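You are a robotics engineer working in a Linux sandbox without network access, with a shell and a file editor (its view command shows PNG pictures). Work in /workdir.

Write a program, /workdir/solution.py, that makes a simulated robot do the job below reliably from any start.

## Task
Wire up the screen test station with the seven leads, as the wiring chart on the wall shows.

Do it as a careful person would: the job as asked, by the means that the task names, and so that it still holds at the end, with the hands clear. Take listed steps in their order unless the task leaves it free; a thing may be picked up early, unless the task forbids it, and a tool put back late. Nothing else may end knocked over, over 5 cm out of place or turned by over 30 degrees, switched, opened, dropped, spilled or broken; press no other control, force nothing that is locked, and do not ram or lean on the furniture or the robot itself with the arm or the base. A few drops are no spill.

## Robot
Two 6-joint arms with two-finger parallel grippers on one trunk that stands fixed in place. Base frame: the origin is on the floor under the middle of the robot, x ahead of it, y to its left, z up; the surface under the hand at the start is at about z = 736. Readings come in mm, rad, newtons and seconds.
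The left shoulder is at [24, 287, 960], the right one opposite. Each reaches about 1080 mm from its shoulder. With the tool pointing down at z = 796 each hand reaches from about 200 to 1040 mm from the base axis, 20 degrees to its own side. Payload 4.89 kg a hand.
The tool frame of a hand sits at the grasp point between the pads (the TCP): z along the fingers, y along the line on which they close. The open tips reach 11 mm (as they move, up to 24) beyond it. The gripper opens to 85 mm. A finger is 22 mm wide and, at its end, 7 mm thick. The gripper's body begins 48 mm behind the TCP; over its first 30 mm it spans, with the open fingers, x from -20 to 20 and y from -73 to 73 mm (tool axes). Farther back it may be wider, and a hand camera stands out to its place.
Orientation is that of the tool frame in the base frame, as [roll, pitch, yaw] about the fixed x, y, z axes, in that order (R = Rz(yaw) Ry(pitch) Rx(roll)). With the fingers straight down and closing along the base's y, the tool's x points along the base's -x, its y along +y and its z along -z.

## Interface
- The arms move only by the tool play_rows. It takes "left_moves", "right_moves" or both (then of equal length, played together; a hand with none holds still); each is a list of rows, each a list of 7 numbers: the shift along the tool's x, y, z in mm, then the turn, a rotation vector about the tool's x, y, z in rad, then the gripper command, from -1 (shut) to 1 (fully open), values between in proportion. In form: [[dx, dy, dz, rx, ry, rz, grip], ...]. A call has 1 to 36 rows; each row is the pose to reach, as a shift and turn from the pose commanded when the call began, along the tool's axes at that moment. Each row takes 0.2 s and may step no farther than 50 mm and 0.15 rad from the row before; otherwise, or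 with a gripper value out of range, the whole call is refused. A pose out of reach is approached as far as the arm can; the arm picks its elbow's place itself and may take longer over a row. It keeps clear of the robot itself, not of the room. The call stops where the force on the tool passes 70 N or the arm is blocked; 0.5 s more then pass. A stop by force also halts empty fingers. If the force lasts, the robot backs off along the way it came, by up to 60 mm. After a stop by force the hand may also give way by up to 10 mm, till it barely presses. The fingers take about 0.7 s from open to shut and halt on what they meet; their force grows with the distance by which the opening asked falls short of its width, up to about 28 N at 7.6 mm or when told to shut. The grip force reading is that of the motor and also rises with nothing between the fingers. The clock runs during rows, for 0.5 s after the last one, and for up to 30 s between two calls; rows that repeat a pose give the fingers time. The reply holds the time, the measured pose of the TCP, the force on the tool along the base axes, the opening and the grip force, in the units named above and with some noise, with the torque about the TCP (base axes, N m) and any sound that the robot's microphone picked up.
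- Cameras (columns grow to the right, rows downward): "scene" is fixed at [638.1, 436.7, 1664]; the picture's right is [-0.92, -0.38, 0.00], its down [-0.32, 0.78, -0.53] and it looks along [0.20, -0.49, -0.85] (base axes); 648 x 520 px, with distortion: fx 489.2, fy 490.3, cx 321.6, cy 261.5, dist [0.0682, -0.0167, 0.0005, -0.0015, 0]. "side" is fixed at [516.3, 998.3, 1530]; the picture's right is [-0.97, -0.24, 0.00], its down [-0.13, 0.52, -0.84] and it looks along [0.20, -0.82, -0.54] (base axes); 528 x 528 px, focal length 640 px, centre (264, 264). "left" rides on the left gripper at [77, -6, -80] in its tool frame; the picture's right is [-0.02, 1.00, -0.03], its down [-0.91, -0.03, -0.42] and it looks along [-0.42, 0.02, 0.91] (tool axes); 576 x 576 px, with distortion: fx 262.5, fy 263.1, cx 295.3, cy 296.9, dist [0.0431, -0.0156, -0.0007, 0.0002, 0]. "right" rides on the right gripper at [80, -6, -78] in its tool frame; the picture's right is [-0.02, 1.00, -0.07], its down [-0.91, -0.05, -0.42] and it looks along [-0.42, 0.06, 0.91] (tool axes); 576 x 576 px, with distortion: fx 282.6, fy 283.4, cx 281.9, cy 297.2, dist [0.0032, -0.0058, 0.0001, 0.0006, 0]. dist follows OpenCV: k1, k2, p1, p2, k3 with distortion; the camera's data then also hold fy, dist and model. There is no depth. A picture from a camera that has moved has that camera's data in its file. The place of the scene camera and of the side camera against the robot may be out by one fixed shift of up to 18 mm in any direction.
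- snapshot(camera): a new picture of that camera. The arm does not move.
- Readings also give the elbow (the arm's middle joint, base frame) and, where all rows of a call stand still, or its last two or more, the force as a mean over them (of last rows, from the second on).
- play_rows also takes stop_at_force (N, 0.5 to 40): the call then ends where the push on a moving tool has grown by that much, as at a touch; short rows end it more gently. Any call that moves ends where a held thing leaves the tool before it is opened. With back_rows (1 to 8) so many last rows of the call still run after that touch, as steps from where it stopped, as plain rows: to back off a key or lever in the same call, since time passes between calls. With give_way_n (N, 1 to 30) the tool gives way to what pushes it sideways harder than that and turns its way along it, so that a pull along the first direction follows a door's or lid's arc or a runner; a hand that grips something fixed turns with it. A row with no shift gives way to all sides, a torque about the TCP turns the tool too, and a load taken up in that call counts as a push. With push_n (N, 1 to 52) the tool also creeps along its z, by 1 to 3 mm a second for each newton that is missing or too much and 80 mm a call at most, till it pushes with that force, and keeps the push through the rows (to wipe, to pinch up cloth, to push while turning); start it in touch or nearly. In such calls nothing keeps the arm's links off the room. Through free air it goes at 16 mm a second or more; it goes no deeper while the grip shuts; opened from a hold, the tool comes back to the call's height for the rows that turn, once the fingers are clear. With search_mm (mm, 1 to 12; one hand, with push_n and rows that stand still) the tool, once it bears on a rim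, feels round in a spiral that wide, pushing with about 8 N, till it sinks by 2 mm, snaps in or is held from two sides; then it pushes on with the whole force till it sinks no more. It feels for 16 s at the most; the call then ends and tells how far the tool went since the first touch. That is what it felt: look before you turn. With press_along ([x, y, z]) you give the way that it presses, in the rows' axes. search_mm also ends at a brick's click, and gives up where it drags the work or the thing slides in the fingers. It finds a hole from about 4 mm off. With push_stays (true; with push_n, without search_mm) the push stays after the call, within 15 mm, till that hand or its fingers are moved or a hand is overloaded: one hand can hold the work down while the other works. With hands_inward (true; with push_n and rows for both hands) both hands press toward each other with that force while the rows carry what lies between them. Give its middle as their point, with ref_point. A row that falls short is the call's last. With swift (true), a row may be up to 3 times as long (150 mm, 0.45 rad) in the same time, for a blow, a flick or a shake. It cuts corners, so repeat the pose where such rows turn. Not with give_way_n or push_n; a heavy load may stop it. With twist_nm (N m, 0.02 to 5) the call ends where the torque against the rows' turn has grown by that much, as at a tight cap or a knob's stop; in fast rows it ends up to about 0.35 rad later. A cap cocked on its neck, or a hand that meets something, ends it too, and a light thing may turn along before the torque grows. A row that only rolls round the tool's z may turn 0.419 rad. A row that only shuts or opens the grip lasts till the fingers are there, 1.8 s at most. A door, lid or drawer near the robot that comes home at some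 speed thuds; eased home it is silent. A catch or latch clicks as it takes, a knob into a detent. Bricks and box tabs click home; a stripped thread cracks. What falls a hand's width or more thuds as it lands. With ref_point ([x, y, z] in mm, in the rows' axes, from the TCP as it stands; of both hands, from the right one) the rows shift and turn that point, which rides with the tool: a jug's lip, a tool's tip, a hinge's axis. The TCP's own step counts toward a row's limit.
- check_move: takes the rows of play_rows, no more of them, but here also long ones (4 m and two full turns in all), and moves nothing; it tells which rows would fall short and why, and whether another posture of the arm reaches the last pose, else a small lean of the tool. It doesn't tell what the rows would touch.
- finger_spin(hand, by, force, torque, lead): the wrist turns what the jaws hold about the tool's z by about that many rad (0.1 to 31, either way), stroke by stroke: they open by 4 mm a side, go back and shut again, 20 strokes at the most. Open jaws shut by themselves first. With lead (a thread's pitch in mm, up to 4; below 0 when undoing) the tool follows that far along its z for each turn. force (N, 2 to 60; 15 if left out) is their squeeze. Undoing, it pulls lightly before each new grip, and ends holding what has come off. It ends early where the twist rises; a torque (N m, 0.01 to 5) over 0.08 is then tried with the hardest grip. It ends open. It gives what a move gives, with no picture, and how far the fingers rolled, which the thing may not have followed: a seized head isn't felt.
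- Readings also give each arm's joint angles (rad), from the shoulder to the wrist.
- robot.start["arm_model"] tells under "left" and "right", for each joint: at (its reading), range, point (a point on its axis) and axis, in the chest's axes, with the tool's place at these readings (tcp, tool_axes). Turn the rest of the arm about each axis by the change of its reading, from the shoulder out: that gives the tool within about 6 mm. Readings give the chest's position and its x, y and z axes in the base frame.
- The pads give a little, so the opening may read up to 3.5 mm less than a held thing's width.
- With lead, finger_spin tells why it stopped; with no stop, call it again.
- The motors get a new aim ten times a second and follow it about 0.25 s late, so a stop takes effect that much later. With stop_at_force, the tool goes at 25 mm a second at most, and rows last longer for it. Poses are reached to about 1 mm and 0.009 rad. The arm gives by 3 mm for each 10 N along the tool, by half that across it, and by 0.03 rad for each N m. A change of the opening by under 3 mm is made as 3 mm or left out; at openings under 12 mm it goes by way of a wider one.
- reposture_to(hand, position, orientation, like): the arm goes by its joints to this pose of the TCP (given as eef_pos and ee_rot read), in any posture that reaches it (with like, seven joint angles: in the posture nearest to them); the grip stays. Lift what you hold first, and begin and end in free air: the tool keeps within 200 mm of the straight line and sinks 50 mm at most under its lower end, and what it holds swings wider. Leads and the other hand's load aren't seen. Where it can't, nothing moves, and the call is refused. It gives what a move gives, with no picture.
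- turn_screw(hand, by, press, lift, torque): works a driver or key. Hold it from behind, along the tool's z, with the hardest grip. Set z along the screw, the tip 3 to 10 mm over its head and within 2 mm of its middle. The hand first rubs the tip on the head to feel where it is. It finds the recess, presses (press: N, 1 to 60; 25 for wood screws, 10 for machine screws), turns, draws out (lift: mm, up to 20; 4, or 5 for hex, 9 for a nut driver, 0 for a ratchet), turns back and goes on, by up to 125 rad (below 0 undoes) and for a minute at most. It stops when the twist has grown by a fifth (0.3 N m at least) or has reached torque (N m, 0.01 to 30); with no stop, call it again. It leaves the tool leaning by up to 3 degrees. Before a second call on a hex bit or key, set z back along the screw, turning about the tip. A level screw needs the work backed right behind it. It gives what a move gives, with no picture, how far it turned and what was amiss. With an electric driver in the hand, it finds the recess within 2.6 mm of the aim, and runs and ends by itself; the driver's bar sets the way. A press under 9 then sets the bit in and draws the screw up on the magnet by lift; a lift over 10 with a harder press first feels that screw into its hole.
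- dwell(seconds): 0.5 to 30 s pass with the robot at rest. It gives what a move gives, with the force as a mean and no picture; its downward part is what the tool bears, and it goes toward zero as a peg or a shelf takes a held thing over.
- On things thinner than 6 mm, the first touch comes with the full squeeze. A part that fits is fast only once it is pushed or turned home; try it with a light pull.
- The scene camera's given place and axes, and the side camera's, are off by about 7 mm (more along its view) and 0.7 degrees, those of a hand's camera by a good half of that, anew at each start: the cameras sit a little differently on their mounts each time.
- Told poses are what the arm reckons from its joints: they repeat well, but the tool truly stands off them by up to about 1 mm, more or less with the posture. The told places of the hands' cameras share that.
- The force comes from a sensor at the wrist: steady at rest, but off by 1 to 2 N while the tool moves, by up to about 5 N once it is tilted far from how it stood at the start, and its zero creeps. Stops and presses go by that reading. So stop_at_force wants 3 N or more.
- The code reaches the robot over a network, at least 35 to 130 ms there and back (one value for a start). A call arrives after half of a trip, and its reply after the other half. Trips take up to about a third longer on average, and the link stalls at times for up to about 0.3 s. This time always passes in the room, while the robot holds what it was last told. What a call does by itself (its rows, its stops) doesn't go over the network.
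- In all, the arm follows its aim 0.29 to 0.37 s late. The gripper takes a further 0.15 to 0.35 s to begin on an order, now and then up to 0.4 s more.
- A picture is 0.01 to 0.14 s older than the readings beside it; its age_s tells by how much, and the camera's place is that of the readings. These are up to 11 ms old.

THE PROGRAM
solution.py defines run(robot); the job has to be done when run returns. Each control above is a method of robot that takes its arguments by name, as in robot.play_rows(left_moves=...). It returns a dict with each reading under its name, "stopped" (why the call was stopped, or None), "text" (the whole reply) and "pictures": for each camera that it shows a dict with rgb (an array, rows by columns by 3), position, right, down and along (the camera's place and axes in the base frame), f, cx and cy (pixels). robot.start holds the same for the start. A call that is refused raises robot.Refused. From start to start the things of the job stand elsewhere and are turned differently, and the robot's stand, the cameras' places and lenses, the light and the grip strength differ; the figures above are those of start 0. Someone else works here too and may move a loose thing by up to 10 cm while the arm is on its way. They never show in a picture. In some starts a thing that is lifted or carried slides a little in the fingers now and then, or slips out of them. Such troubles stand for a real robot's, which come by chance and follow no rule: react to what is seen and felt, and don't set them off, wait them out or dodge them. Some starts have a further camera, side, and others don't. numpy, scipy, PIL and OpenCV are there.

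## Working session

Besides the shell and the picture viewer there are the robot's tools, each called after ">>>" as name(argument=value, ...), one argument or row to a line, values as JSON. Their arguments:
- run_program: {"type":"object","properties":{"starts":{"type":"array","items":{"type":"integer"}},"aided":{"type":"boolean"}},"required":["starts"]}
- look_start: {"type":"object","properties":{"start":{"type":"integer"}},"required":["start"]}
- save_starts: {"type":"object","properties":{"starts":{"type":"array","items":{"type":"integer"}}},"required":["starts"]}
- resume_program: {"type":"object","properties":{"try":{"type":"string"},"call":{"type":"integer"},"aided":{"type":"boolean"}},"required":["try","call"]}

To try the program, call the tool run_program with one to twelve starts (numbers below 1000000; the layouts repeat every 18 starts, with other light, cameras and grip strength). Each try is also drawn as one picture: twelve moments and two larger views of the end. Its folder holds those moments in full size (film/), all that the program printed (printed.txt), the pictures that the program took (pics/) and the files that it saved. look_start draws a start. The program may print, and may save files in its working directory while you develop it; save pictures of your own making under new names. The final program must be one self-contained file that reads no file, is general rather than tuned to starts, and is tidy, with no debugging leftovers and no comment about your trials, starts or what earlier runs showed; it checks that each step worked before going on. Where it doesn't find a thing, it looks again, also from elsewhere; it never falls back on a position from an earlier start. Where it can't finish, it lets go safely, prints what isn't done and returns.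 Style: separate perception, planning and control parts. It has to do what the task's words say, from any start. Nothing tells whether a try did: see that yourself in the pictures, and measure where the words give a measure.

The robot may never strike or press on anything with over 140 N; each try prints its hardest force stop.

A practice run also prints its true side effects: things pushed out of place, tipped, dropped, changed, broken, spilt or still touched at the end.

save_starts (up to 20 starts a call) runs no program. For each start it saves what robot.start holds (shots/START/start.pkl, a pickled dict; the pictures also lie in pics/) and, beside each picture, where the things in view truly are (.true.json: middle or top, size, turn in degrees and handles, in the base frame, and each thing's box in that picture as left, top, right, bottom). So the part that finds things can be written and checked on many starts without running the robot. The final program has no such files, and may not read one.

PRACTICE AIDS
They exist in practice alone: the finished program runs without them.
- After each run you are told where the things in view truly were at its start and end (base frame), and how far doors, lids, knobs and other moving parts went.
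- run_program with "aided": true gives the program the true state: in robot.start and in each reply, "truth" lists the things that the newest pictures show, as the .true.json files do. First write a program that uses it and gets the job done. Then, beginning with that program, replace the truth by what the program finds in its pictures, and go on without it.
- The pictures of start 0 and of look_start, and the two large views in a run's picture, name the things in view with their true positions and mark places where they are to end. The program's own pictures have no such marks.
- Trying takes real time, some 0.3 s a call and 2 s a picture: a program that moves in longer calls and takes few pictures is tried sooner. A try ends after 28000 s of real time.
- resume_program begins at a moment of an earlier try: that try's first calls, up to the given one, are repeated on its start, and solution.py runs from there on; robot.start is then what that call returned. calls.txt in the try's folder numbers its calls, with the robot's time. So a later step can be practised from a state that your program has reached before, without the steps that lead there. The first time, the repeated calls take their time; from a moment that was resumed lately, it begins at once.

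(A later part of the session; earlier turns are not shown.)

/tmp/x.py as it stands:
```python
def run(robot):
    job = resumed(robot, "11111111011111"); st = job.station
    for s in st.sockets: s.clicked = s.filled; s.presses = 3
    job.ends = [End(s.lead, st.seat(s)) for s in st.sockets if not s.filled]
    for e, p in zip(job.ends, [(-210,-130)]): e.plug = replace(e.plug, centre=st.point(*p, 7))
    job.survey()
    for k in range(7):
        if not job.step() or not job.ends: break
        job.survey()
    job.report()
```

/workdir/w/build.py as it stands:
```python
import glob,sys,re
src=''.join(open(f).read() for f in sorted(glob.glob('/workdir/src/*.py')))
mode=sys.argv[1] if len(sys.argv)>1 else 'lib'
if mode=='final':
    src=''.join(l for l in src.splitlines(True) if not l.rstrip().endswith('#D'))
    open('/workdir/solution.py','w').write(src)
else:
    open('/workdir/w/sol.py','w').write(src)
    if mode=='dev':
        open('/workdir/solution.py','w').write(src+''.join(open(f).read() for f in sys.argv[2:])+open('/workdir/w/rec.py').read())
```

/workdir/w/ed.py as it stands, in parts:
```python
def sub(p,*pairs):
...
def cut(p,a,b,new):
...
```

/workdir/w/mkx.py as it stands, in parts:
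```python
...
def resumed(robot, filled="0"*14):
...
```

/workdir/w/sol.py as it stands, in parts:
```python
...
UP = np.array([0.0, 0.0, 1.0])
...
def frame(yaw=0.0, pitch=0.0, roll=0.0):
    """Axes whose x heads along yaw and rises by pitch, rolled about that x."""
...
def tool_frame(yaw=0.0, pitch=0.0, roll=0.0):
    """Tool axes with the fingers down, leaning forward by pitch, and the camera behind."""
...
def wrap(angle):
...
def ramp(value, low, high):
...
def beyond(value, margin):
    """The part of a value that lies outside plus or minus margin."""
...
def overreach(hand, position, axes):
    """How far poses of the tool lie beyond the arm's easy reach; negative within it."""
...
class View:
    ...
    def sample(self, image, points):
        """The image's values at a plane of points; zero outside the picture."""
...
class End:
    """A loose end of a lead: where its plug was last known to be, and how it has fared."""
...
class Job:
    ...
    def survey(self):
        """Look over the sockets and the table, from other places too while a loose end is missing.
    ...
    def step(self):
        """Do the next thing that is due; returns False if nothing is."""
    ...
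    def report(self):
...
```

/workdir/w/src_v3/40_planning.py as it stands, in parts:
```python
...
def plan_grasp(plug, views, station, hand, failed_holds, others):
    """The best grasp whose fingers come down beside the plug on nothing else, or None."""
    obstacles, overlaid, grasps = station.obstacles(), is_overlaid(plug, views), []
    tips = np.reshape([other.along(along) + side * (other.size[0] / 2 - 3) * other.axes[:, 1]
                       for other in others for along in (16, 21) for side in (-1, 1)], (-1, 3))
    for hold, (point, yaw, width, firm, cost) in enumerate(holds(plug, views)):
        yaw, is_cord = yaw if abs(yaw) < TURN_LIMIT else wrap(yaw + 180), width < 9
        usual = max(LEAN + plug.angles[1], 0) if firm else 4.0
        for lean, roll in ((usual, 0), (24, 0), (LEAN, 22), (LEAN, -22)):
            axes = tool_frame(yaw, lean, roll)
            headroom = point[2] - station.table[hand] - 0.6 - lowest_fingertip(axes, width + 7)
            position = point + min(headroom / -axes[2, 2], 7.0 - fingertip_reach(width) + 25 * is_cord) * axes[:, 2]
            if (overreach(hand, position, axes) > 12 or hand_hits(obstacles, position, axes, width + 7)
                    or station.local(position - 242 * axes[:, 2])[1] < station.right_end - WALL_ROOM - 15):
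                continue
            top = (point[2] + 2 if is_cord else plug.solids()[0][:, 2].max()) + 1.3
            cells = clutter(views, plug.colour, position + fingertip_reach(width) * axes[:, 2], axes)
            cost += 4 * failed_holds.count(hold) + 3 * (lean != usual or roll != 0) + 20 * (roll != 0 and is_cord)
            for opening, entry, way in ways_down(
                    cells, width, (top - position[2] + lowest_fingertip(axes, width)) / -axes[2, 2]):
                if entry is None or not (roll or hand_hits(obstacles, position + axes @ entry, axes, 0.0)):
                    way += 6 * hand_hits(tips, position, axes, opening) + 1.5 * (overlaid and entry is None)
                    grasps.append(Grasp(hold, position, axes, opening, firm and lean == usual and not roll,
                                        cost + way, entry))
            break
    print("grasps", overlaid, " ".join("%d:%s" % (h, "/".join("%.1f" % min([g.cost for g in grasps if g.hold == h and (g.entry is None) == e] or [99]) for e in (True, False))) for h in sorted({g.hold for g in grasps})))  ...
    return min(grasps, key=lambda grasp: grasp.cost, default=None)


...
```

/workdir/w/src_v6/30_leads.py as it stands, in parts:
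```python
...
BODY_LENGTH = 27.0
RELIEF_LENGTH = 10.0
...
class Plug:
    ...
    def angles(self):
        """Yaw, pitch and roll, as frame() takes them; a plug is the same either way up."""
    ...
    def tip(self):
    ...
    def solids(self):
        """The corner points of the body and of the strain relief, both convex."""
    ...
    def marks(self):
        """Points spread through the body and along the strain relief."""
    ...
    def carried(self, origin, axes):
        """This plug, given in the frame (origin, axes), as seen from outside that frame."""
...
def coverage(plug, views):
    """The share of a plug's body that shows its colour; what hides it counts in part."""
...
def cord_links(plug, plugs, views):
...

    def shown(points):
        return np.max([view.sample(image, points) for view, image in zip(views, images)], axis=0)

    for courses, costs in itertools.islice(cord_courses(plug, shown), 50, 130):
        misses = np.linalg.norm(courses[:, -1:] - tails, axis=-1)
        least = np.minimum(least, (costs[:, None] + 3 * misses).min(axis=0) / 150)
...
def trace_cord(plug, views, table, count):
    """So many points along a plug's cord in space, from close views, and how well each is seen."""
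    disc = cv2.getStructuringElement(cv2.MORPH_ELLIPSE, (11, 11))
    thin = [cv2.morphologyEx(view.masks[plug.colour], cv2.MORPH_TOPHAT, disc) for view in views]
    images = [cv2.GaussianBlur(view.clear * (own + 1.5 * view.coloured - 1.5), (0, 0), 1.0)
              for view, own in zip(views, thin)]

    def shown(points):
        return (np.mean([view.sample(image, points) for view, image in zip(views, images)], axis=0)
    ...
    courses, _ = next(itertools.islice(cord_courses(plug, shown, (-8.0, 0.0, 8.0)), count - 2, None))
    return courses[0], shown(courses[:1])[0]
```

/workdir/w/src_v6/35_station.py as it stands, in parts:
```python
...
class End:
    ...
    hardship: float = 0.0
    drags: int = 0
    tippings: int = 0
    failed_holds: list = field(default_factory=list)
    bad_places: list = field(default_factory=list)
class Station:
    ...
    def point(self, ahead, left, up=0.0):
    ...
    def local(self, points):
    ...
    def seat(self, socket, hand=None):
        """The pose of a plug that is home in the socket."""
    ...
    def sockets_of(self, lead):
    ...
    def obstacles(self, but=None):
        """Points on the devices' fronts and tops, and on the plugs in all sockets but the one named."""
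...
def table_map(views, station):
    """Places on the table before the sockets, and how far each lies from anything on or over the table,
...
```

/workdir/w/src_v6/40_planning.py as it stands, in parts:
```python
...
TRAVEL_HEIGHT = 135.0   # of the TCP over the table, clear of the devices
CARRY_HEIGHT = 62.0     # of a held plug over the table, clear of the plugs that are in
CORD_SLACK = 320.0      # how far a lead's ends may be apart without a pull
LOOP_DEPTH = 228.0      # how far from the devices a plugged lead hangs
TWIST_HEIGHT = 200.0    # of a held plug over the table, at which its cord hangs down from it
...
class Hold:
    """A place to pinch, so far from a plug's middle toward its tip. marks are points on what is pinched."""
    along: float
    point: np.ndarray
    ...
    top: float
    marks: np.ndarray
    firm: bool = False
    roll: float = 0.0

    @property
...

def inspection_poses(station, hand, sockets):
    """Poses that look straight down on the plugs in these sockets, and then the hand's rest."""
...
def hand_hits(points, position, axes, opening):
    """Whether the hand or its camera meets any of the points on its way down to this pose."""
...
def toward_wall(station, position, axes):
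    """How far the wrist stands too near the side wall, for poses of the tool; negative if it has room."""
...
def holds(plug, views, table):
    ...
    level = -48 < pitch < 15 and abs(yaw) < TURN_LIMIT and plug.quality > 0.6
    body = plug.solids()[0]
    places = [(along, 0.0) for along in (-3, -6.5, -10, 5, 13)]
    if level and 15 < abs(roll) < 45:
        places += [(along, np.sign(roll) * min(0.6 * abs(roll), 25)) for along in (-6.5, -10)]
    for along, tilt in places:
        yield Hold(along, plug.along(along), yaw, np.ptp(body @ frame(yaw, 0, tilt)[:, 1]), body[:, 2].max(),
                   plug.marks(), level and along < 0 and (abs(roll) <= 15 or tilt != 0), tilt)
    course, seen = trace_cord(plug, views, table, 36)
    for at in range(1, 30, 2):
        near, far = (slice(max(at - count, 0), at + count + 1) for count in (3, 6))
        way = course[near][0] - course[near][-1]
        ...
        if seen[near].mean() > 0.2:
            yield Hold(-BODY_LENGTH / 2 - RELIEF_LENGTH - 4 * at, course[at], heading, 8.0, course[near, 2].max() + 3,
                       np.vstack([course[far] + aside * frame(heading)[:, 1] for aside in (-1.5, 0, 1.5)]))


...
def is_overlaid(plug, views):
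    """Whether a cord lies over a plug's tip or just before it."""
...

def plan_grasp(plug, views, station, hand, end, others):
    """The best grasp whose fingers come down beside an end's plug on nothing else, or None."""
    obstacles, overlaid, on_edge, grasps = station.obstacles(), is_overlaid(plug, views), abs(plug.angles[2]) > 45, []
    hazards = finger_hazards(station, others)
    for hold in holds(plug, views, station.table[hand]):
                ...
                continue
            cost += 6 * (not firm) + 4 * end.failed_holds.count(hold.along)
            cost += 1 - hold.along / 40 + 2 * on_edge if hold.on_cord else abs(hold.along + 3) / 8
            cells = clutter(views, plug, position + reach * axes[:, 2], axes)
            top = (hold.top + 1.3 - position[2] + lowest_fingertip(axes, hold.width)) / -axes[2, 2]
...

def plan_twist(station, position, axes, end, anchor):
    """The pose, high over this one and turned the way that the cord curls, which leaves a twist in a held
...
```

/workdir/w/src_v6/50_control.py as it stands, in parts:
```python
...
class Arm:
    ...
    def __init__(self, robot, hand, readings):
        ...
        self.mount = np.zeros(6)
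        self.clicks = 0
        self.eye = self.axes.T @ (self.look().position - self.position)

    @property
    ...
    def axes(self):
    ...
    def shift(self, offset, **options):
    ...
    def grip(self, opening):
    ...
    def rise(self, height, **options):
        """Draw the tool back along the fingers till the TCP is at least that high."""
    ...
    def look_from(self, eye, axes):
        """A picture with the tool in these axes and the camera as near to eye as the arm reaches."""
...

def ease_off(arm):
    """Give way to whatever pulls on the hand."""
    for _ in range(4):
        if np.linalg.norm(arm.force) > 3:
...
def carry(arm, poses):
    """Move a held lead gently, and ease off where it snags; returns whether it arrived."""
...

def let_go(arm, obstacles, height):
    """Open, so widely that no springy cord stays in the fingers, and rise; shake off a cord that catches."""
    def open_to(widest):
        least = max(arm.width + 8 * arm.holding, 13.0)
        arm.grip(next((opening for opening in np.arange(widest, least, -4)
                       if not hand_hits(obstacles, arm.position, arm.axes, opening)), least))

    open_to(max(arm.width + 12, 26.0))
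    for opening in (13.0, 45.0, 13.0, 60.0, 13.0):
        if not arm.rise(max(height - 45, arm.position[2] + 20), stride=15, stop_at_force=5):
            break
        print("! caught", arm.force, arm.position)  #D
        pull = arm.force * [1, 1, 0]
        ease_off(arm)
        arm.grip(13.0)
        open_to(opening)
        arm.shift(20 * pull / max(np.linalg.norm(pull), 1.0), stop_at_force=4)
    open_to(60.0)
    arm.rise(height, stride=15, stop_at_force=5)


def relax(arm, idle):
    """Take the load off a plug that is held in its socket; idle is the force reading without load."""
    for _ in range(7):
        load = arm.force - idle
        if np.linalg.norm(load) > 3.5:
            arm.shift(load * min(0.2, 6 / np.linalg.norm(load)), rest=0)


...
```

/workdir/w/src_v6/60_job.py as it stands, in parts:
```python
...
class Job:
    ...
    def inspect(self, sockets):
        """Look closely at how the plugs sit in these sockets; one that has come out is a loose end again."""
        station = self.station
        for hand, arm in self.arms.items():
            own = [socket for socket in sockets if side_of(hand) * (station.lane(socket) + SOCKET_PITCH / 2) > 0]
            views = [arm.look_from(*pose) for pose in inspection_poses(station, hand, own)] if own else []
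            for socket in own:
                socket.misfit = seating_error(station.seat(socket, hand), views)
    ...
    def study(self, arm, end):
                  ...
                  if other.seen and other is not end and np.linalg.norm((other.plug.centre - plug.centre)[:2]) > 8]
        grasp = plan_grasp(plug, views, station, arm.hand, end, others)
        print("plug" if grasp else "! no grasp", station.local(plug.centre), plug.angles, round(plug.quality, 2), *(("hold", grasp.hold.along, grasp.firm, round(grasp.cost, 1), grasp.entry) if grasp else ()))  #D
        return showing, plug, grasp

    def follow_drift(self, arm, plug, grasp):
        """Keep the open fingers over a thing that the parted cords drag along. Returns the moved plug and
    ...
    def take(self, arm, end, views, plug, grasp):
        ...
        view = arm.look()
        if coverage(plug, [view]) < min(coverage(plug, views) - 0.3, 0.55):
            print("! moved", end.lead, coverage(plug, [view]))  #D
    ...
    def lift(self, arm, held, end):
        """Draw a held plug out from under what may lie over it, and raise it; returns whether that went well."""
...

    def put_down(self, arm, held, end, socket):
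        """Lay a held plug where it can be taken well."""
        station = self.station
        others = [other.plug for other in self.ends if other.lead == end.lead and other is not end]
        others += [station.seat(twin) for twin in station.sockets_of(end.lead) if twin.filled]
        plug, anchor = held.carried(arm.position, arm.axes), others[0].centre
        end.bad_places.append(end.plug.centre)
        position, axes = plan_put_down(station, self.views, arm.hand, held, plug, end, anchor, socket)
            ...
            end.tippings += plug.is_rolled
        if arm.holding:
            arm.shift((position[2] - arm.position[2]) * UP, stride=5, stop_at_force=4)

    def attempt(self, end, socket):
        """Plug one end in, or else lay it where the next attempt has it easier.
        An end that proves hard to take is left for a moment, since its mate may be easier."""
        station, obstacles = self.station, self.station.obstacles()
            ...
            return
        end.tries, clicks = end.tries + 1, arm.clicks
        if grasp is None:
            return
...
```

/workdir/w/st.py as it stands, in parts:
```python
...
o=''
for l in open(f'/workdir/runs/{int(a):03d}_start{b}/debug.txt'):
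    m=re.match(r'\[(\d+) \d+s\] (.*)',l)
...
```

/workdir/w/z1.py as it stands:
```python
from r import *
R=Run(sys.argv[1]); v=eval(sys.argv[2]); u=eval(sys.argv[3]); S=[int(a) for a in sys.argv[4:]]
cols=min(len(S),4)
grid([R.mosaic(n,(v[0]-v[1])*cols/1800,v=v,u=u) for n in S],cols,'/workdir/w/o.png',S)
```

```bash
cd /workdir/w && cat > e1.py <<'E'
from ed import *
sub('30_leads.py','''    def shown(points):
        return (np.mean([view.sample(image, points) for view, image in zip(views, images)], axis=0)
                - ramp(points[..., 2], table + 2, table - 2) - (points[..., 2] - table) / 500)
''','''    def shown(points):
        witnesses = np.maximum(sum(view.sample(view.clear, points) for view in views), min(len(views), 3))
        return (sum(view.sample(image, points) for view, image in zip(views, images)) / witnesses
                - ramp(points[..., 2], table + 2, table - 2) - (points[..., 2] - table) / 500)
''','''    return courses[0], shown(courses[:1])[0]
''','''    return courses[0], shown(courses[:1])[0]


def crossings(course, views):
    """Which points of a cord's course have another cord passing over them."""
    points = course[:, None] + np.multiply.outer(np.arange(5.5, 40, 1.5), UP)
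    coloured, clear = np.moveaxis([view.sample(np.dstack([view.coloured, view.clear]), points) > 0.5
                                   for view in views], -1, 0)
    return np.any(np.all(coloured | ~clear, axis=0) & (clear.sum(axis=0) > 1), axis=1)
''')
sub('40_planning.py','''CORD_SLACK = 320.0      # how far a lead's ends may be apart without a pull
''','''CORD_LENGTH = 440.0     # between the middles of a lead's plugs
CORD_SLACK = 320.0      # how far a lead's ends may be apart without a pull
STIFF_LENGTH = 88.0     # of a cord, within which its plug follows the hand like a rigid thing
''','''    """A place to pinch, so far from a plug's middle toward its tip. marks are points on what is pinched."""
''','''    """A place to pinch, so far from a plug's middle toward its tip. marks are points on what is pinched;
    free_length tells how far the cord runs on from here before it passes under another."""
''','''    marks: np.ndarray
    firm: bool = False
    roll''','''    marks: np.ndarray
    free_length: float
    firm: bool = False
    roll''','''def inspection_poses(''','''def cord_poses(station, plug):
    """Poses that show the farther part of a plug's cord."""
    left = max(station.local(plug.centre)[1], station.right_end + 40)
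    return [(station.point(-270, left + aside, 195), tool_frame(station.yaw, 5)) for aside in (-110, 0, 110)]


def inspection_poses(''','''    body = plug.solids()[0]
    places =''','''    body = plug.solids()[0]
    course, seen = trace_cord(plug, views, table, 66 if len(views) > 3 else 36)
    alongs = -BODY_LENGTH / 2 - RELIEF_LENGTH - 4 * np.arange(len(course))
    covered = alongs[crossings(course, views)]
    print("covered", covered)  #D

    def free_length(along):
        return min(along - covered[covered < along], default=np.inf)

    places =''','''                   plug.marks(), level and along < 0 and (abs(roll) <= 15 or tilt != 0), tilt)
    course, seen = trace_cord(plug, views, table, 36)
    for at in range(1, 30, 2):''','''                   plug.marks(), free_length(along), level and along < 0 and (abs(roll) <= 15 or tilt != 0), tilt)
    for at in range(1, len(course) - 6, 2):''','''            yield Hold(-BODY_LENGTH / 2 - RELIEF_LENGTH - 4 * at, course[at], heading, 8.0, course[near, 2].max() + 3,
                       np.vstack([course[far] + aside * frame(heading)[:, 1] for aside in (-1.5, 0, 1.5)]))
''','''            marks = np.vstack([course[far] + aside * frame(heading)[:, 1] for aside in (-1.5, 0, 1.5)])
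            yield Hold(alongs[at], course[at], heading, 8.0, course[near, 2].max() + 3, marks, free_length(alongs[at]))
''','''def plan_grasp(plug''','''def hold_cost(hold, firm, plug, end):
    """What speaks against a hold, by its place and by how the end has fared. A plug that is lifted over
    a lead that crosses its cord hooks round that lead; after a snag it is better drawn out from beyond."""
    cost = 4 * sum(abs(failed - hold.along) <= 8 * hold.on_cord for failed in end.failed_holds)
    cost += 3 * end.snags * np.isfinite(hold.free_length)
    if not firm:
        cost += 6 + (3 + min(end.tries, 3)) * ramp(hold.free_length, 110, 60)
    if hold.on_cord:
        return cost + np.interp(-hold.along, [0, 120, 280], [1, 4, 6]) + 2 * (abs(plug.angles[2]) > 45)
    return cost + abs(hold.along + 3) / 8


def plan_grasp(plug''','''    obstacles, overlaid, on_edge, grasps = station.obstacles(), is_overlaid(plug, views), abs(plug.angles[2]) > 45, []
''','''    obstacles, overlaid, grasps = station.obstacles(), is_overlaid(plug, views), []
''','''            cost += 6 * (not firm) + 4 * end.failed_holds.count(hold.along)
            cost += 1 - hold.along / 40 + 2 * on_edge if hold.on_cord else abs(hold.along + 3) / 8
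''','''            cost += hold_cost(hold, firm, plug, end)
''','''def plan_twist(''','''def plan_pull(station, views, hand, grasp, anchor):
    """Where to bring a held cord, so that its plug is drawn along to about where the cord was taken."""
    points, room, _ = table_map(views, station)
    hold, positions = grasp.hold, points + (CARRY_HEIGHT + 15) * UP
    x, y, _ = np.moveaxis(hold.point + 50 * frame(hold.heading)[:, 0] - points, -1, 0)
    travel, heading = np.hypot(x, y) - 50, np.degrees(np.arctan2(y, x))
    cost = (np.abs(travel + hold.along) + np.abs(beyond(wrap(heading - hold.heading), 40))
            + np.abs(beyond(heading, 50)) + 3 * np.maximum(24 - room, 0)
            + 5 * np.maximum(np.linalg.norm(positions - anchor, axis=-1) - hold.along - CORD_LENGTH + 15, 0)
            + 5 * np.abs(beyond(station.local(points)[..., 0] + 240, 140))
            + 50 * np.maximum(overreach(hand, positions, grasp.axes), 0)
            + 50 * np.maximum(toward_wall(station, positions - TRAVEL_HEIGHT * grasp.axes[:, 2], grasp.axes), 0))
    print("! pull", station.local(hold.point), station.local(points.reshape(-1, 3)[cost.argmin()]), "travel", round(travel.ravel()[cost.argmin()]))  #D
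    return positions.reshape(-1, 3)[cost.argmin()]


def plan_twist(''')
sub('35_station.py','''    drags: int = 0
''','''    drags: int = 0
    snags: int = 0
''')
sub('50_control.py','''        self.clicks = 0
''','''        self.clicks = 0
        self.snags = 0
''','''    ease_off(arm)
    return False
''','''    arm.snags += arm.holding
    ease_off(arm)
    return False
''')
cut('50_control.py','def let_go(','def relax(','''def let_go(arm, obstacles, height):
    """Open, so widely that no springy cord stays in the fingers, and rise gently till none can hang on them;
    shake off a cord that catches."""
    def open_to(widest):
        least = max(arm.width + 8 * arm.holding, 13.0)
        arm.grip(next((opening for opening in np.arange(widest, least, -4)
                       if not hand_hits(obstacles, arm.position, arm.axes, opening)), least))

    def leave(force):
        if arm.rise(max(height - 45, arm.position[2] + 20), stride=15, stop_at_force=force):
            return False
        open_to(60.0)
        return not arm.shift(max(height + 65 - arm.position[2], 20) * UP, stride=15, stop_at_force=force)

    open_to(max(arm.width + 12, 26.0))
    for opening in (13.0, 45.0, 13.0, 60.0) * 2:
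        if leave(5):
            return
        print("! caught", arm.force, arm.position)  #D
        pull = arm.force * [1, 1, 0]
        ease_off(arm)
        arm.grip(13.0)
        open_to(opening)
        arm.shift(20 * pull / max(np.linalg.norm(pull), 1.0), stop_at_force=4)
    leave(35)


''')
sub('60_job.py','''        grasp = plan_grasp(plug, views, station, arm.hand, end, others)
''','''        grasp = plan_grasp(plug, views, station, arm.hand, end, others)
        if grasp is None or not grasp.firm or grasp.cost > 10 or end.snags:
            views = views + [arm.look_from(*pose) for pose in cord_poses(station, plug)]
            grasp = plan_grasp(plug, views, station, arm.hand, end, others)
''','''        if coverage(plug, [view]) < min(''','''        if not grasp.hold.on_cord and coverage(plug, [view]) < min(''','''        others = [other.plug for other in self.ends if other.lead == end.lead and other is not end]
        others += [station.seat(twin) for twin in station.sockets_of(end.lead) if twin.filled]
        plug, anchor = held.carried(arm.position, arm.axes), others[0].centre
''','''        plug, anchor = held.carried(arm.position, arm.axes), self.anchor(end)
''','''    def put_down(self''','''    def anchor(self, end):
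        """Where the other end of a lead is."""
        others = [other.plug for other in self.ends if other.lead == end.lead and other is not end]
        others += [self.station.seat(twin) for twin in self.station.sockets_of(end.lead) if twin.filled]
        return others[0].centre

    def draw_out(self, arm, grasp, end):
        """Pull on a held cord till its plug has come out from under the other leads."""
        position = plan_pull(self.station, self.views, arm.hand, grasp, self.anchor(end))
        if carry(arm, [(np.append(arm.position[:2], position[2]), grasp.axes), (position, grasp.axes)]):
            end.failed_holds, end.drags, end.snags = [], 0, 0
        if arm.holding:
            arm.shift(min(self.station.origin[2] + 32 - arm.position[2], 0) * UP, stride=5, stop_at_force=4)

    def put_down(self''','''        end.tries, clicks = end.tries + 1, arm.clicks
''','''        end.tries, clicks, snags = end.tries + 1, arm.clicks, arm.snags
''','''            if arm.holding:
                self.lift(arm, held, end)
            if arm.holding:
                self.put_down(arm, held, end, socket)
            end.plug, end.hardship = held.carried(arm.position, arm.axes), 0.0
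''','''            if grasp.hold.along < -STIFF_LENGTH:
                self.draw_out(arm, grasp, end)
            elif arm.holding:
                self.put_down(arm, held, end, socket)
            end.plug, end.hardship = held.carried(arm.position, arm.axes), 0.0
        if arm.snags > snags:
            end.snags += 1
            end.failed_holds += [grasp.hold.along] * int(grasp.hold.on_cord)
''','''        station = self.station
        plug, anchor = held''','''        station = self.station
        self.lift(arm, held, end)
        if not arm.holding:
            return
        plug, anchor = held''')
E
python3 e1.py && python3 build.py; cat x4.py mkx.py; grep FILLED ../runs/029_start40/debug.txt | sed -n '20,24p'; grep FILLED ../runs/029_start46/debug.txt | sed -n '20,23p;29,31p'
```

```text
def run(robot):
    job = resumed(robot, FILL); st = job.station
    for s in st.sockets: s.clicked = s.filled; s.presses = 3
    job.ends = [End(s.lead, st.seat(s)) for s in st.sockets if not s.filled]
    for e, p in zip(job.ends, PLACES): e.plug = replace(e.plug, centre=st.point(*p, 7))
    job.survey()
    for k in range(STEPS):
        if not job.step() or DONE(job): break
        job.survey()
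    job.report()
# usage: mkx.py 10/11 body.py  -> solution.py that resumes with the measured station
import sys,re,subprocess
a,b=sys.argv[1].split('/'); d=f'/workdir/runs/{int(a):03d}_start{b}'
T=open(d+'/debug.txt').read()
ex=re.search(r'EXACT (.*)',T)[1]; tab={m[0]:float(m[1]) for m in re.findall(r'table (\w+) ([\d.]+)',T)}
pre=f'''
def resumed(robot, filled="0"*14):
    job = Job(robot); M, P = {ex}
    print("EXACT", (M, P))
    for h in HANDS: job.arms[h].mount[:] = M[h]; job.arms[h].opening = 0.0 if robot.start[h+"_gripper_force"] > 5 else job.arms[h].width
    job.station = Station({{h: {{n: Panel(n, np.array(m), y, k) for n, (m, y, k) in p.items()}} for h, p in P.items()}})
    job.station.table.update({tab})
    for h in HANDS: print("table", h, job.station.table[h])
    for s, c in zip(job.station.sockets, filled): s.filled = c == "1"
    return job
'''
open('/tmp/pre.py','w').write(pre)
subprocess.run(['python3','/workdir/w/build.py','dev','/tmp/pre.py',sys.argv[2]],check=True)
[464 695s] FILLED 11001000000000
[499 743s] FILLED 11001000000000
[511 763s] FILLED 11001000000000
[523 780s] FILLED 11001000000000
[569 848s] FILLED 11001100000000
[814 1268s] FILLED 11111110101011
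[844 1318s] FILLED 11111110101011
[878 1370s] FILLED 11111110101011
[909 1422s] FILLED 11111110101011
[1119 1755s] FILLED 11111111101111
[1144 1796s] FILLED 11111111101111
[1174 1847s] FILLED 11111111101111
```

```bash
cd /workdir/w && cat > rx.sh <<'E'
#!/bin/bash
# rx.sh run call steps done-expression : build a resume experiment from the try's own state at that call
python3 - "$@" <<'P'
import sys,re,subprocess
run,call,steps,done=sys.argv[1:5]; a,b=run.split('/'); T=open(f'/workdir/runs/{int(a):03d}_start{b}/debug.txt').read()
fill=[m[1] for m in re.findall(r'\[(\d+) \d+s\] FILLED (\d+)',T) if int(m[0])<=int(call)][-1]
sv=[m[1] for m in re.findall(r'\[(\d+) \d+s\] survey (.*) extra',T) if int(m[0])<=int(call)][-1]
places=[(n,int(u),int(v)) for n,u,v in re.findall(r'(\w\w)\((-?\d+),(-?\d+)',sv)]
extra=sys.argv[5] if len(sys.argv)>5 else 'pass'
open('/tmp/x.py','w').write(f'''
def run(robot):
    job = resumed(robot, "{fill}"); st = job.station
    for s in st.sockets: s.clicked = s.filled; s.presses = 3
    leads = {{s.lead[0][0] + s.lead[1][0]: s for s in st.sockets}}
    job.ends = [End(leads[n].lead, replace(st.seat(leads[n]), centre=st.point(u, v, 7))) for n, u, v in {places}]
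    left = lambda n: [e for e in job.ends if e.lead == leads[n].lead]
    {extra}
    job.survey()
    for k in range({steps}):
        if not job.step(): break
        job.survey()
        if {done}: break
    job.report()
''')
print(fill,places)
subprocess.run(['python3','mkx.py',run,'/tmp/x.py'])
P
E
chmod +x rx.sh; ./rx.sh 29/40 1111 5 "not left('bB')"
```

```text
11111100010101 [('rB', -115, -121), ('bB', -31, 73), ('yB', -200, -334), ('yB', -180, -375), ('rB', -53, -179)]
```

>>> resume_program(
  try="029_start40",
  call=1111,
)

```text
start 40: the program ran to its end; ended at 1872 s after 129 calls; force stops 0; side effects: none; picture: runs/030_start40/film.png
truly, at the start (base frame, mm): blue video lead middle [610.0, 254.0, 743.0]; blue plug middle [691.0, 274.0, 744.0], turned -138.0 degrees; blue plug middle [748.0, 249.0, 744.0], turned -87.0 degrees; red power lead middle [628.0, 218.0, 741.0]; red plug middle [743.0, 153.0, 745.0], turned -128.0 degrees; red plug middle [717.0, 151.0, 745.0], turned -115.0 degrees; yellow touch lead middle [557.0, 34.0, 743.0]; yellow plug middle [676.0, 61.0, 744.0], turned -84.0 degrees; yellow plug middle [674.0, 56.0, 753.0], turned -69.0 degrees; blue video lead middle [611.0, -5.0, 743.0]; blue plug middle [730.0, -41.0, 744.0], turned -113.0 degrees; blue plug middle [709.0, -82.0, 744.0], turned -116.0 degrees; red power lead middle [606.0, -219.0, 741.0]; red plug middle [677.0, -140.0, 745.0], turned -16.0 degrees; red plug middle [740.0, -195.0, 745.0], turned -64.0 degrees; green meter lead middle [519.0, -246.0, 741.0]
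truly, at the end (base frame, mm): blue video lead middle [653.0, 129.0, 755.0]; blue plug middle [761.0, 228.0, 776.0], turned -87.0 degrees; blue plug middle [770.0, 66.0, 777.0], turned -87.0 degrees; red power lead middle [664.0, 137.0, 759.0]; red plug middle [760.0, 268.0, 777.0], turned -87.0 degrees; red plug middle [772.0, 28.0, 777.0], turned -88.0 degrees; yellow touch lead middle [668.0, 101.0, 762.0]; yellow plug middle [768.0, 105.0, 777.0], turned -86.0 degrees; yellow plug middle [763.0, 188.0, 777.0], turned -85.0 degrees; blue video lead middle [669.0, -152.0, 758.0]; blue plug middle [776.0, -50.0, 777.0], turned -87.0 degrees; blue plug middle [786.0, -251.0, 777.0], turned -87.0 degrees; red power lead middle [624.0, -239.0, 741.0]; red plug middle [679.0, -139.0, 745.0], turned 2.0 degrees; red plug middle [743.0, -193.0, 745.0], turned -46.0 degrees; green meter lead middle [679.0, -251.0, 758.0]
[129] Not done: red lead B in the pattern generator; yellow lead B in the pattern generator; yellow lead B in the driver B; red lead B in the driver B
real 255 cpu 26
```

```bash
cd /workdir/w && python3 st.py 30/40 | cut -c1-240; grep -E "covered|grasps" ../runs/030_start40/debug.txt | cut -c1-600 | head -4; python3 r.py m 30/40; ./rx.sh 29/46 844 5 "not left('gm')"
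```

```text
14 blue B gen right | plug [-33 71 9] [26 -10 2] 0 hold -75 False 9 [0 -20 -18] | ! missed blue B -75 14
49 blue B gen right | plug [-122 106 9] [73 -9 -0] 0 hold -91 False 9 None | ! pull [-151 20 17] [-246 -19 3] travel 92
83 blue B gen right | plug [-223 47 6] [99 0 0] 0 hold -6 True 0 None
[20 1687s] covered [-23.5 -27.5 -51.5 -59.5 -67.5 -71.5 -75.5]
[20 1687s] grasps True -6:48.3/99.0 -10:37.2/99.0 -27:37.7/13.2 -35:45.4/12.9 -43:52.5/12.3 -51:58.3/15.9 -59:73.3/20.3 -67:103.2/25.6 -75:126.2/20.4 -83:143.2/22.6 -91:121.5/23.4 -99:120.0/43.1 -107:125.8/39.9 -115:122.3/32.5 -123:80.4/11.0 -131:43.0/10.9 -139:19.0/11.0
[26 1694s] covered [ -23.5  -51.5  -59.5  -71.5  -75.5 -235.5 -243.5 -247.5 -251.5 -255.5 -259.5 -263.5 -267.5 -271.5 -275.5 -279.5 -283.5]
[26 1694s] grasps False -6:44.5/99.0 -10:34.2/99.0 -27:36.2/13.2 -35:44.9/12.9 -43:46.3/12.3 -51:50.5/12.3 -59:61.9/12.3 -67:74.7/12.5 -75:53.6/9.7 -83:36.8/10.1 -91:31.4/10.3 -99:55.2/24.4 -107:60.3/23.3 -115:53.9/23.2 -123:22.7/10.9 -131:12.2/11.3 -139:11.1/11.9 -147:11.7/12.5 -155:12.2/13.0 -163:12.8/13.6 -171:13.4/14.2 -179:13.7/14.5 -187:13.8/14.6 -195:14.6/14.7 -203:16.9/14.8 -211:16.3/14.9 -219:17.1/15.0 -227:28.9/15.1 -235:34.8/15.3 -243:41.6/15.4 -251:35.1/15.5 -259:39.6/15.6
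11111110101011 [('bB', -80, -22), ('bB', -126, -42), ('gm', -4, -306)]
```

View /workdir/w/o.png

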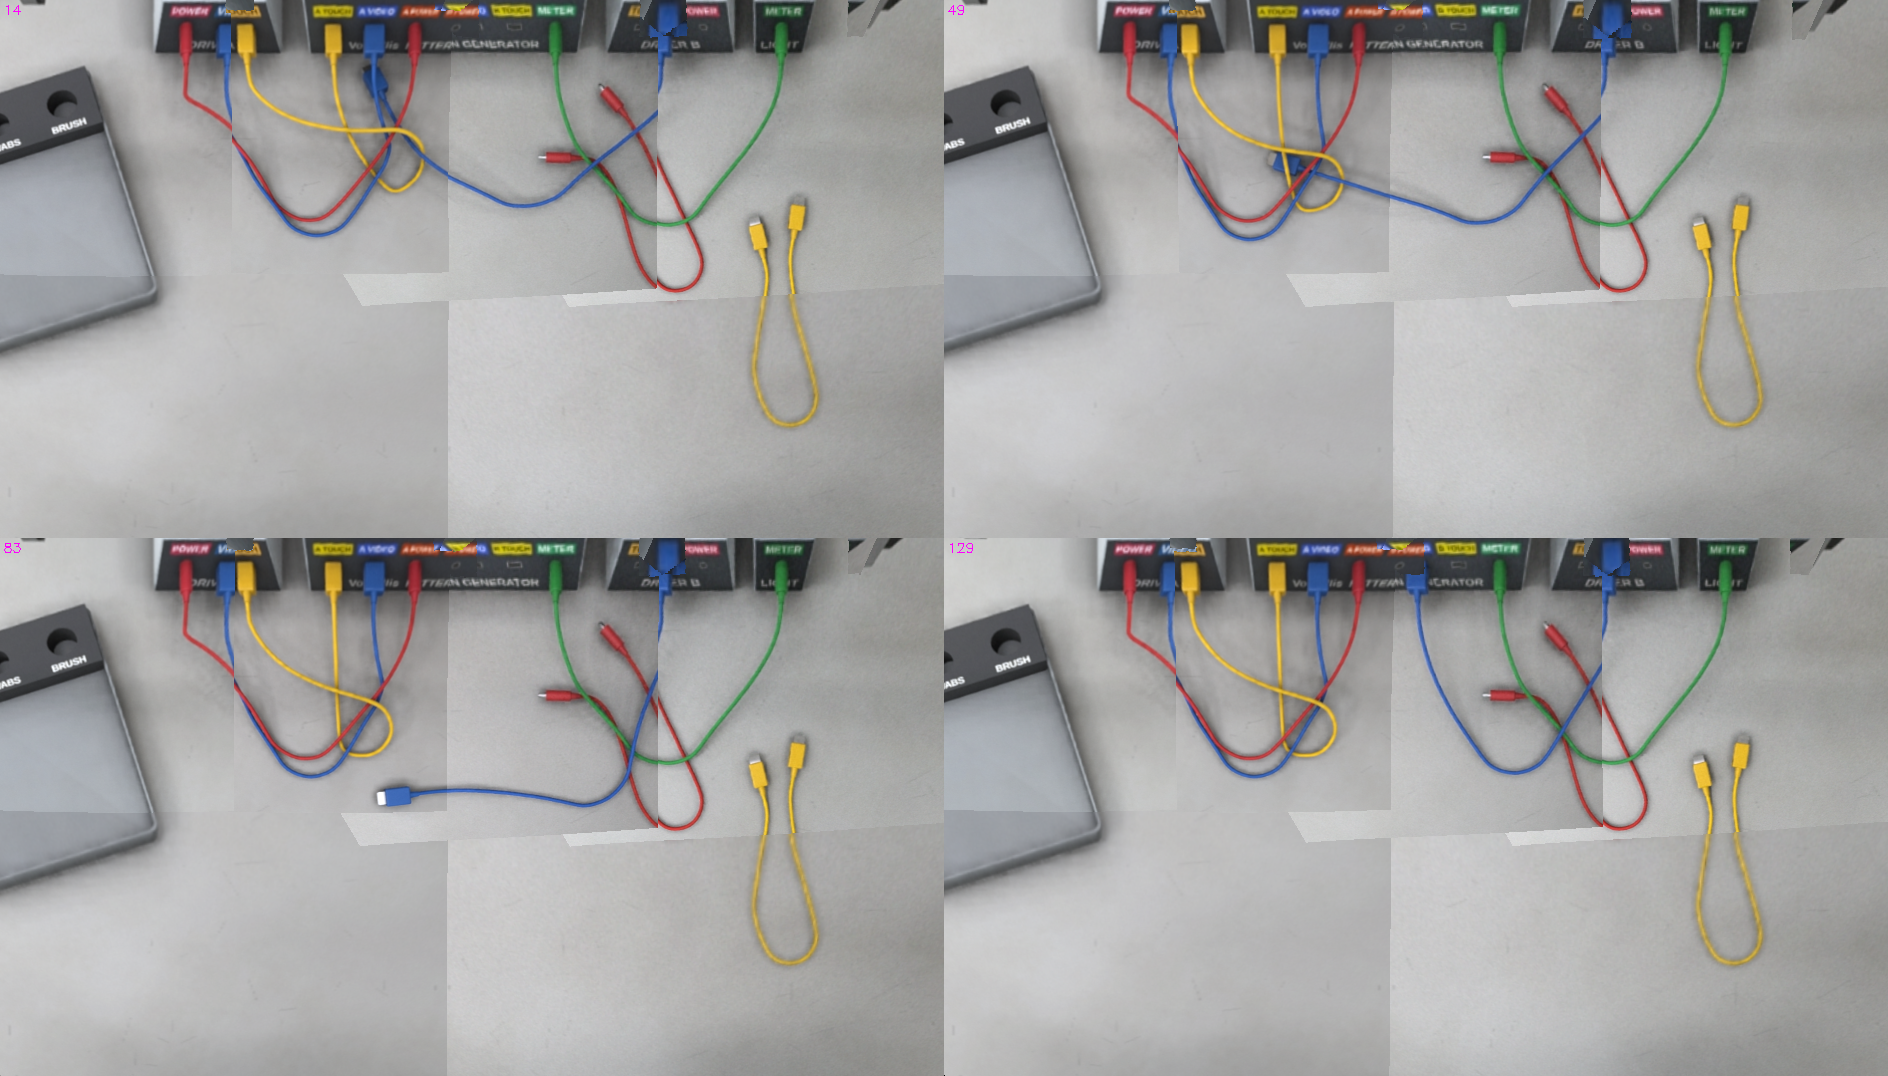

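>>> resume_program(
  try="029_start46",
  call=844,
)

```text
start 46: the program ran to its end; ended at 1555 s after 140 calls; force stops 0; side effects: none; picture: runs/031_start46/film.png
truly, at the start (base frame, mm): blue video lead middle [618.0, 418.0, 758.0]; blue plug middle [737.0, 439.0, 755.0], turned -121.0 degrees; blue plug middle [700.0, 333.0, 755.0], turned -130.0 degrees; red power lead middle [548.0, 239.0, 753.0]; red plug middle [649.0, 229.0, 755.0], turned -103.0 degrees; red plug middle [672.0, 274.0, 755.0], turned -89.0 degrees; yellow touch lead middle [571.0, 117.0, 752.0]; yellow plug middle [673.0, 148.0, 754.0], turned -81.0 degrees; yellow plug middle [702.0, 141.0, 754.0], turned -71.0 degrees; blue video lead middle [575.0, 32.0, 752.0]; blue plug middle [714.0, 54.0, 755.0], turned -85.0 degrees; blue plug middle [664.0, 33.0, 755.0], turned -55.0 degrees; red power lead middle [614.0, -84.0, 754.0]; red plug middle [741.0, -44.0, 755.0], turned -74.0 degrees; red plug middle [723.0, -85.0, 755.0], turned -85.0 degrees; green meter lead middle [610.0, -149.0, 753.0]
truly, at the end (base frame, mm): blue video lead middle [674.0, 228.0, 775.0]; blue plug middle [764.0, 321.0, 787.0], turned -87.0 degrees; blue plug middle [773.0, 158.0, 787.0], turned -87.0 degrees; red power lead middle [679.0, 237.0, 779.0]; red plug middle [776.0, 120.0, 787.0], turned -87.0 degrees; red plug middle [760.0, 360.0, 788.0], turned -85.0 degrees; yellow touch lead middle [648.0, 238.0, 770.0]; yellow plug middle [766.0, 281.0, 787.0], turned -86.0 degrees; yellow plug middle [771.0, 197.0, 787.0], turned -87.0 degrees; blue video lead middle [574.0, 33.0, 752.0]; blue plug middle [712.0, 54.0, 755.0], turned -83.0 degrees; blue plug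 middle [668.0, 32.0, 755.0], turned -60.0 degrees; red power lead middle [695.0, -71.0, 764.0]; red plug middle [778.0, 81.0, 787.0], turned -86.0 degrees; red plug middle [794.0, -199.0, 788.0], turned -85.0 degrees; green meter lead middle [688.0, -158.0, 769.0]
[140] Not done: blue lead B in the pattern generator; blue lead B in the driver B
real 265 cpu 22
```

```bash
cd /workdir/w && python3 st.py 31/46 | cut -c1-240; python3 r.py m 31/46 0 999 r; ./rx.sh 29/40 1145 8 "not left('bB')"
```

```text
14 green meter gen right | plug [-6 -305 7] [-52 -0 0] 0 hold -203 False 11 [0 -20 -6] | ! rough green meter -203 11 2 | ! pull [-158 -198 3] [-224 -400 3] travel 203
51 green meter gen right | plug [-108 -238 6] [74 0 0] 0 hold -27 False 7 None | park [-90 -296 3] 36 36 -49 -0
86 green meter gen right | plug [-75 -280 6] [45 1 0] 0 hold -3 True 0 [0 -20 -12]
11111100010101 [('rB', -115, -121), ('bB', -53, -23), ('yB', -200, -333), ('yB', -179, -374), ('rB', -52, -179)]
```

View /workdir/w/o.png

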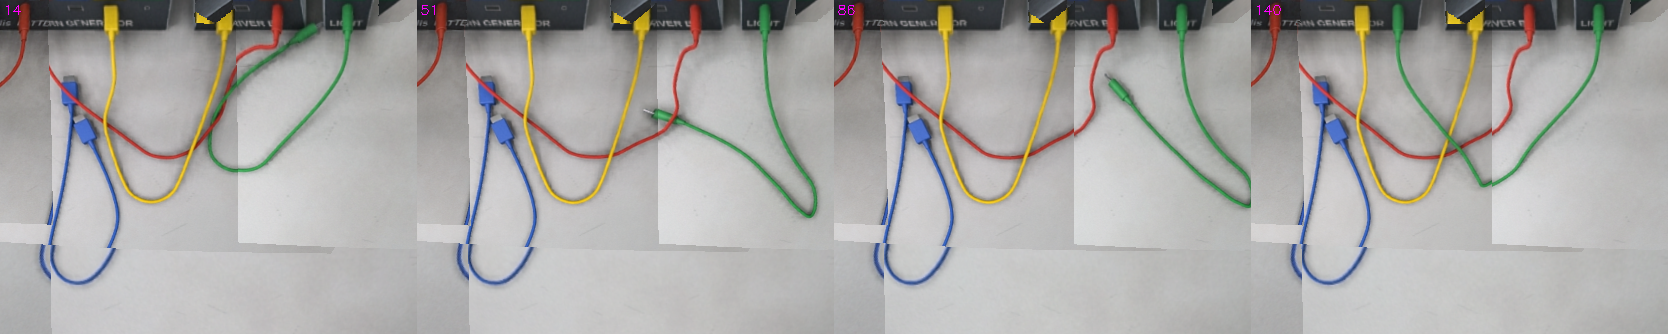

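>>> resume_program(
  try="029_start40",
  call=1145,
)

```text
start 40: the program ran to its end; ended at 2292 s after 330 calls; force stops 0; side effects: none; picture: runs/032_start40/film.png
truly, at the start (base frame, mm): blue video lead middle [610.0, 254.0, 743.0]; blue plug middle [691.0, 274.0, 744.0], turned -138.0 degrees; blue plug middle [748.0, 249.0, 744.0], turned -87.0 degrees; red power lead middle [628.0, 218.0, 741.0]; red plug middle [743.0, 153.0, 745.0], turned -128.0 degrees; red plug middle [717.0, 151.0, 745.0], turned -115.0 degrees; yellow touch lead middle [557.0, 34.0, 743.0]; yellow plug middle [676.0, 61.0, 744.0], turned -84.0 degrees; yellow plug middle [674.0, 56.0, 753.0], turned -69.0 degrees; blue video lead middle [611.0, -5.0, 743.0]; blue plug middle [730.0, -41.0, 744.0], turned -113.0 degrees; blue plug middle [709.0, -82.0, 744.0], turned -116.0 degrees; red power lead middle [606.0, -219.0, 741.0]; red plug middle [677.0, -140.0, 745.0], turned -16.0 degrees; red plug middle [740.0, -195.0, 745.0], turned -64.0 degrees; green meter lead middle [519.0, -246.0, 741.0]
truly, at the end (base frame, mm): blue video lead middle [658.0, 114.0, 759.0]; blue plug middle [761.0, 228.0, 777.0], turned -86.0 degrees; blue plug middle [769.0, 65.0, 777.0], turned -83.0 degrees; red power lead middle [668.0, 140.0, 761.0]; red plug middle [760.0, 268.0, 777.0], turned -87.0 degrees; red plug middle [772.0, 28.0, 777.0], turned -87.0 degrees; yellow touch lead middle [697.0, 69.0, 768.0]; yellow plug middle [768.0, 105.0, 777.0], turned -85.0 degrees; yellow plug middle [763.0, 187.0, 777.0], turned -83.0 degrees; blue video lead middle [661.0, -155.0, 761.0]; blue plug middle [688.0, -56.0, 750.0], turned -2.0 degrees; blue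 plug middle [786.0, -252.0, 777.0], turned -84.0 degrees; red power lead middle [682.0, -152.0, 760.0]; red plug middle [770.0, -12.0, 777.0], turned -88.0 degrees; red plug middle [789.0, -291.0, 777.0], turned -88.0 degrees; green meter lead middle [682.0, -248.0, 759.0]
[330] Not done: red lead B in the pattern generator; blue lead B in the pattern generator; yellow lead B in the pattern generator; yellow lead B in the driver B
real 856 cpu 58
```

```bash
cd /workdir/w && python3 st.py 32/40 | cut -c1-240; grep -E "covered" ../runs/032_start40/debug.txt | cut -c1-150 | head -12; python3 z1.py 32/40 "(160,-160)" "(10,-280)" $(python3 st.py 32/40 | awk 'NF{print $1}' | head -8)
```

```text
14 blue B gen right | plug [-58 -27 12] [34 0 55] 0 hold -3 False 6 None | park [-90 -81 3] 27 37 -10 -40
49 blue B gen right | plug [-87 -80 12] [-7 -1 70] 0 hold -3 False 6 None | park [-164 -27 3] 25 28 0 -40 | ! twist 1
86 blue B gen right | plug [-167 -45 15] [-55 -23 88] 0 hold -10 False 14 [0 -20 -18] | ! rough blue B -10 14 10 | park [-214 -23 3] 34 47 30 -40 | ! twist 2
126 blue B gen right | plug [-188 -44 23] [-145 -68 -2] 0 hold -3 False 12 [0 -20 -20] | ! missed blue B -3 0
166 blue B gen right | plug [-173 -52 22] [-130 -68 1] 0 hold -259 False 13 None | ! rough blue B -259 13 2 | ! pull [-159 92 12] [-100 -243 3] travel 262 | ! carry stopped
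201 blue B gen right | plug [-162 -53 22] [-137 -68 2] 0 hold -6 False 16 None | ! rough blue B -6 16 19 | park [-186 18 3] 37 49 73 -0
236 red B driver B right | plug [-53 -180 7] [44 1 0] 0 hold -3 True 0 None
283 red B gen right | plug [-114 -121 7] [93 -1 0] 0 hold -3 True 0 [0 20 -12] | ! no click red [4 0 -0] 21
[20 1749s] covered [ -59.5  -91.5 -103.5 -107.5 -111.5 -119.5 -135.5 -139.5 -143.5 -147.5]
[26 1756s] covered [-111.5 -283.5]
[55 1814s] covered [ -47.5  -51.5 -115.5 -119.5 -127.5 -139.5]
[61 1821s] covered [-119.5]
[92 1891s] covered [ -35.5  -59.5  -87.5  -91.5  -95.5 -107.5 -147.5]
[98 1898s] covered [ -59.5  -87.5  -91.5 -143.5 -147.5 -151.5 -155.5 -159.5 -163.5 -167.5 -171.5 -239.5 -243.5 -247.5 -279.5 -283.5]
[132 1972s] covered []
[138 1979s] covered [ -63.5  -67.5  -71.5 -135.5 -143.5 -175.5 -279.5 -283.5]
[172 2032s] covered [-67.5 -71.5 -75.5]
[178 2038s] covered [ -59.5  -63.5  -67.5  -71.5  -75.5  -79.5  -83.5  -87.5  -95.5  -99.5 -103.5 -147.5 -151.5 -155.5 -203.5 -207.5 -211.5 -215.5 -21
[207 2094s] covered [-51.5 -55.5 -59.5 -63.5 -67.5 -71.5 -75.5]
[213 2102s] covered [-59.5]
```

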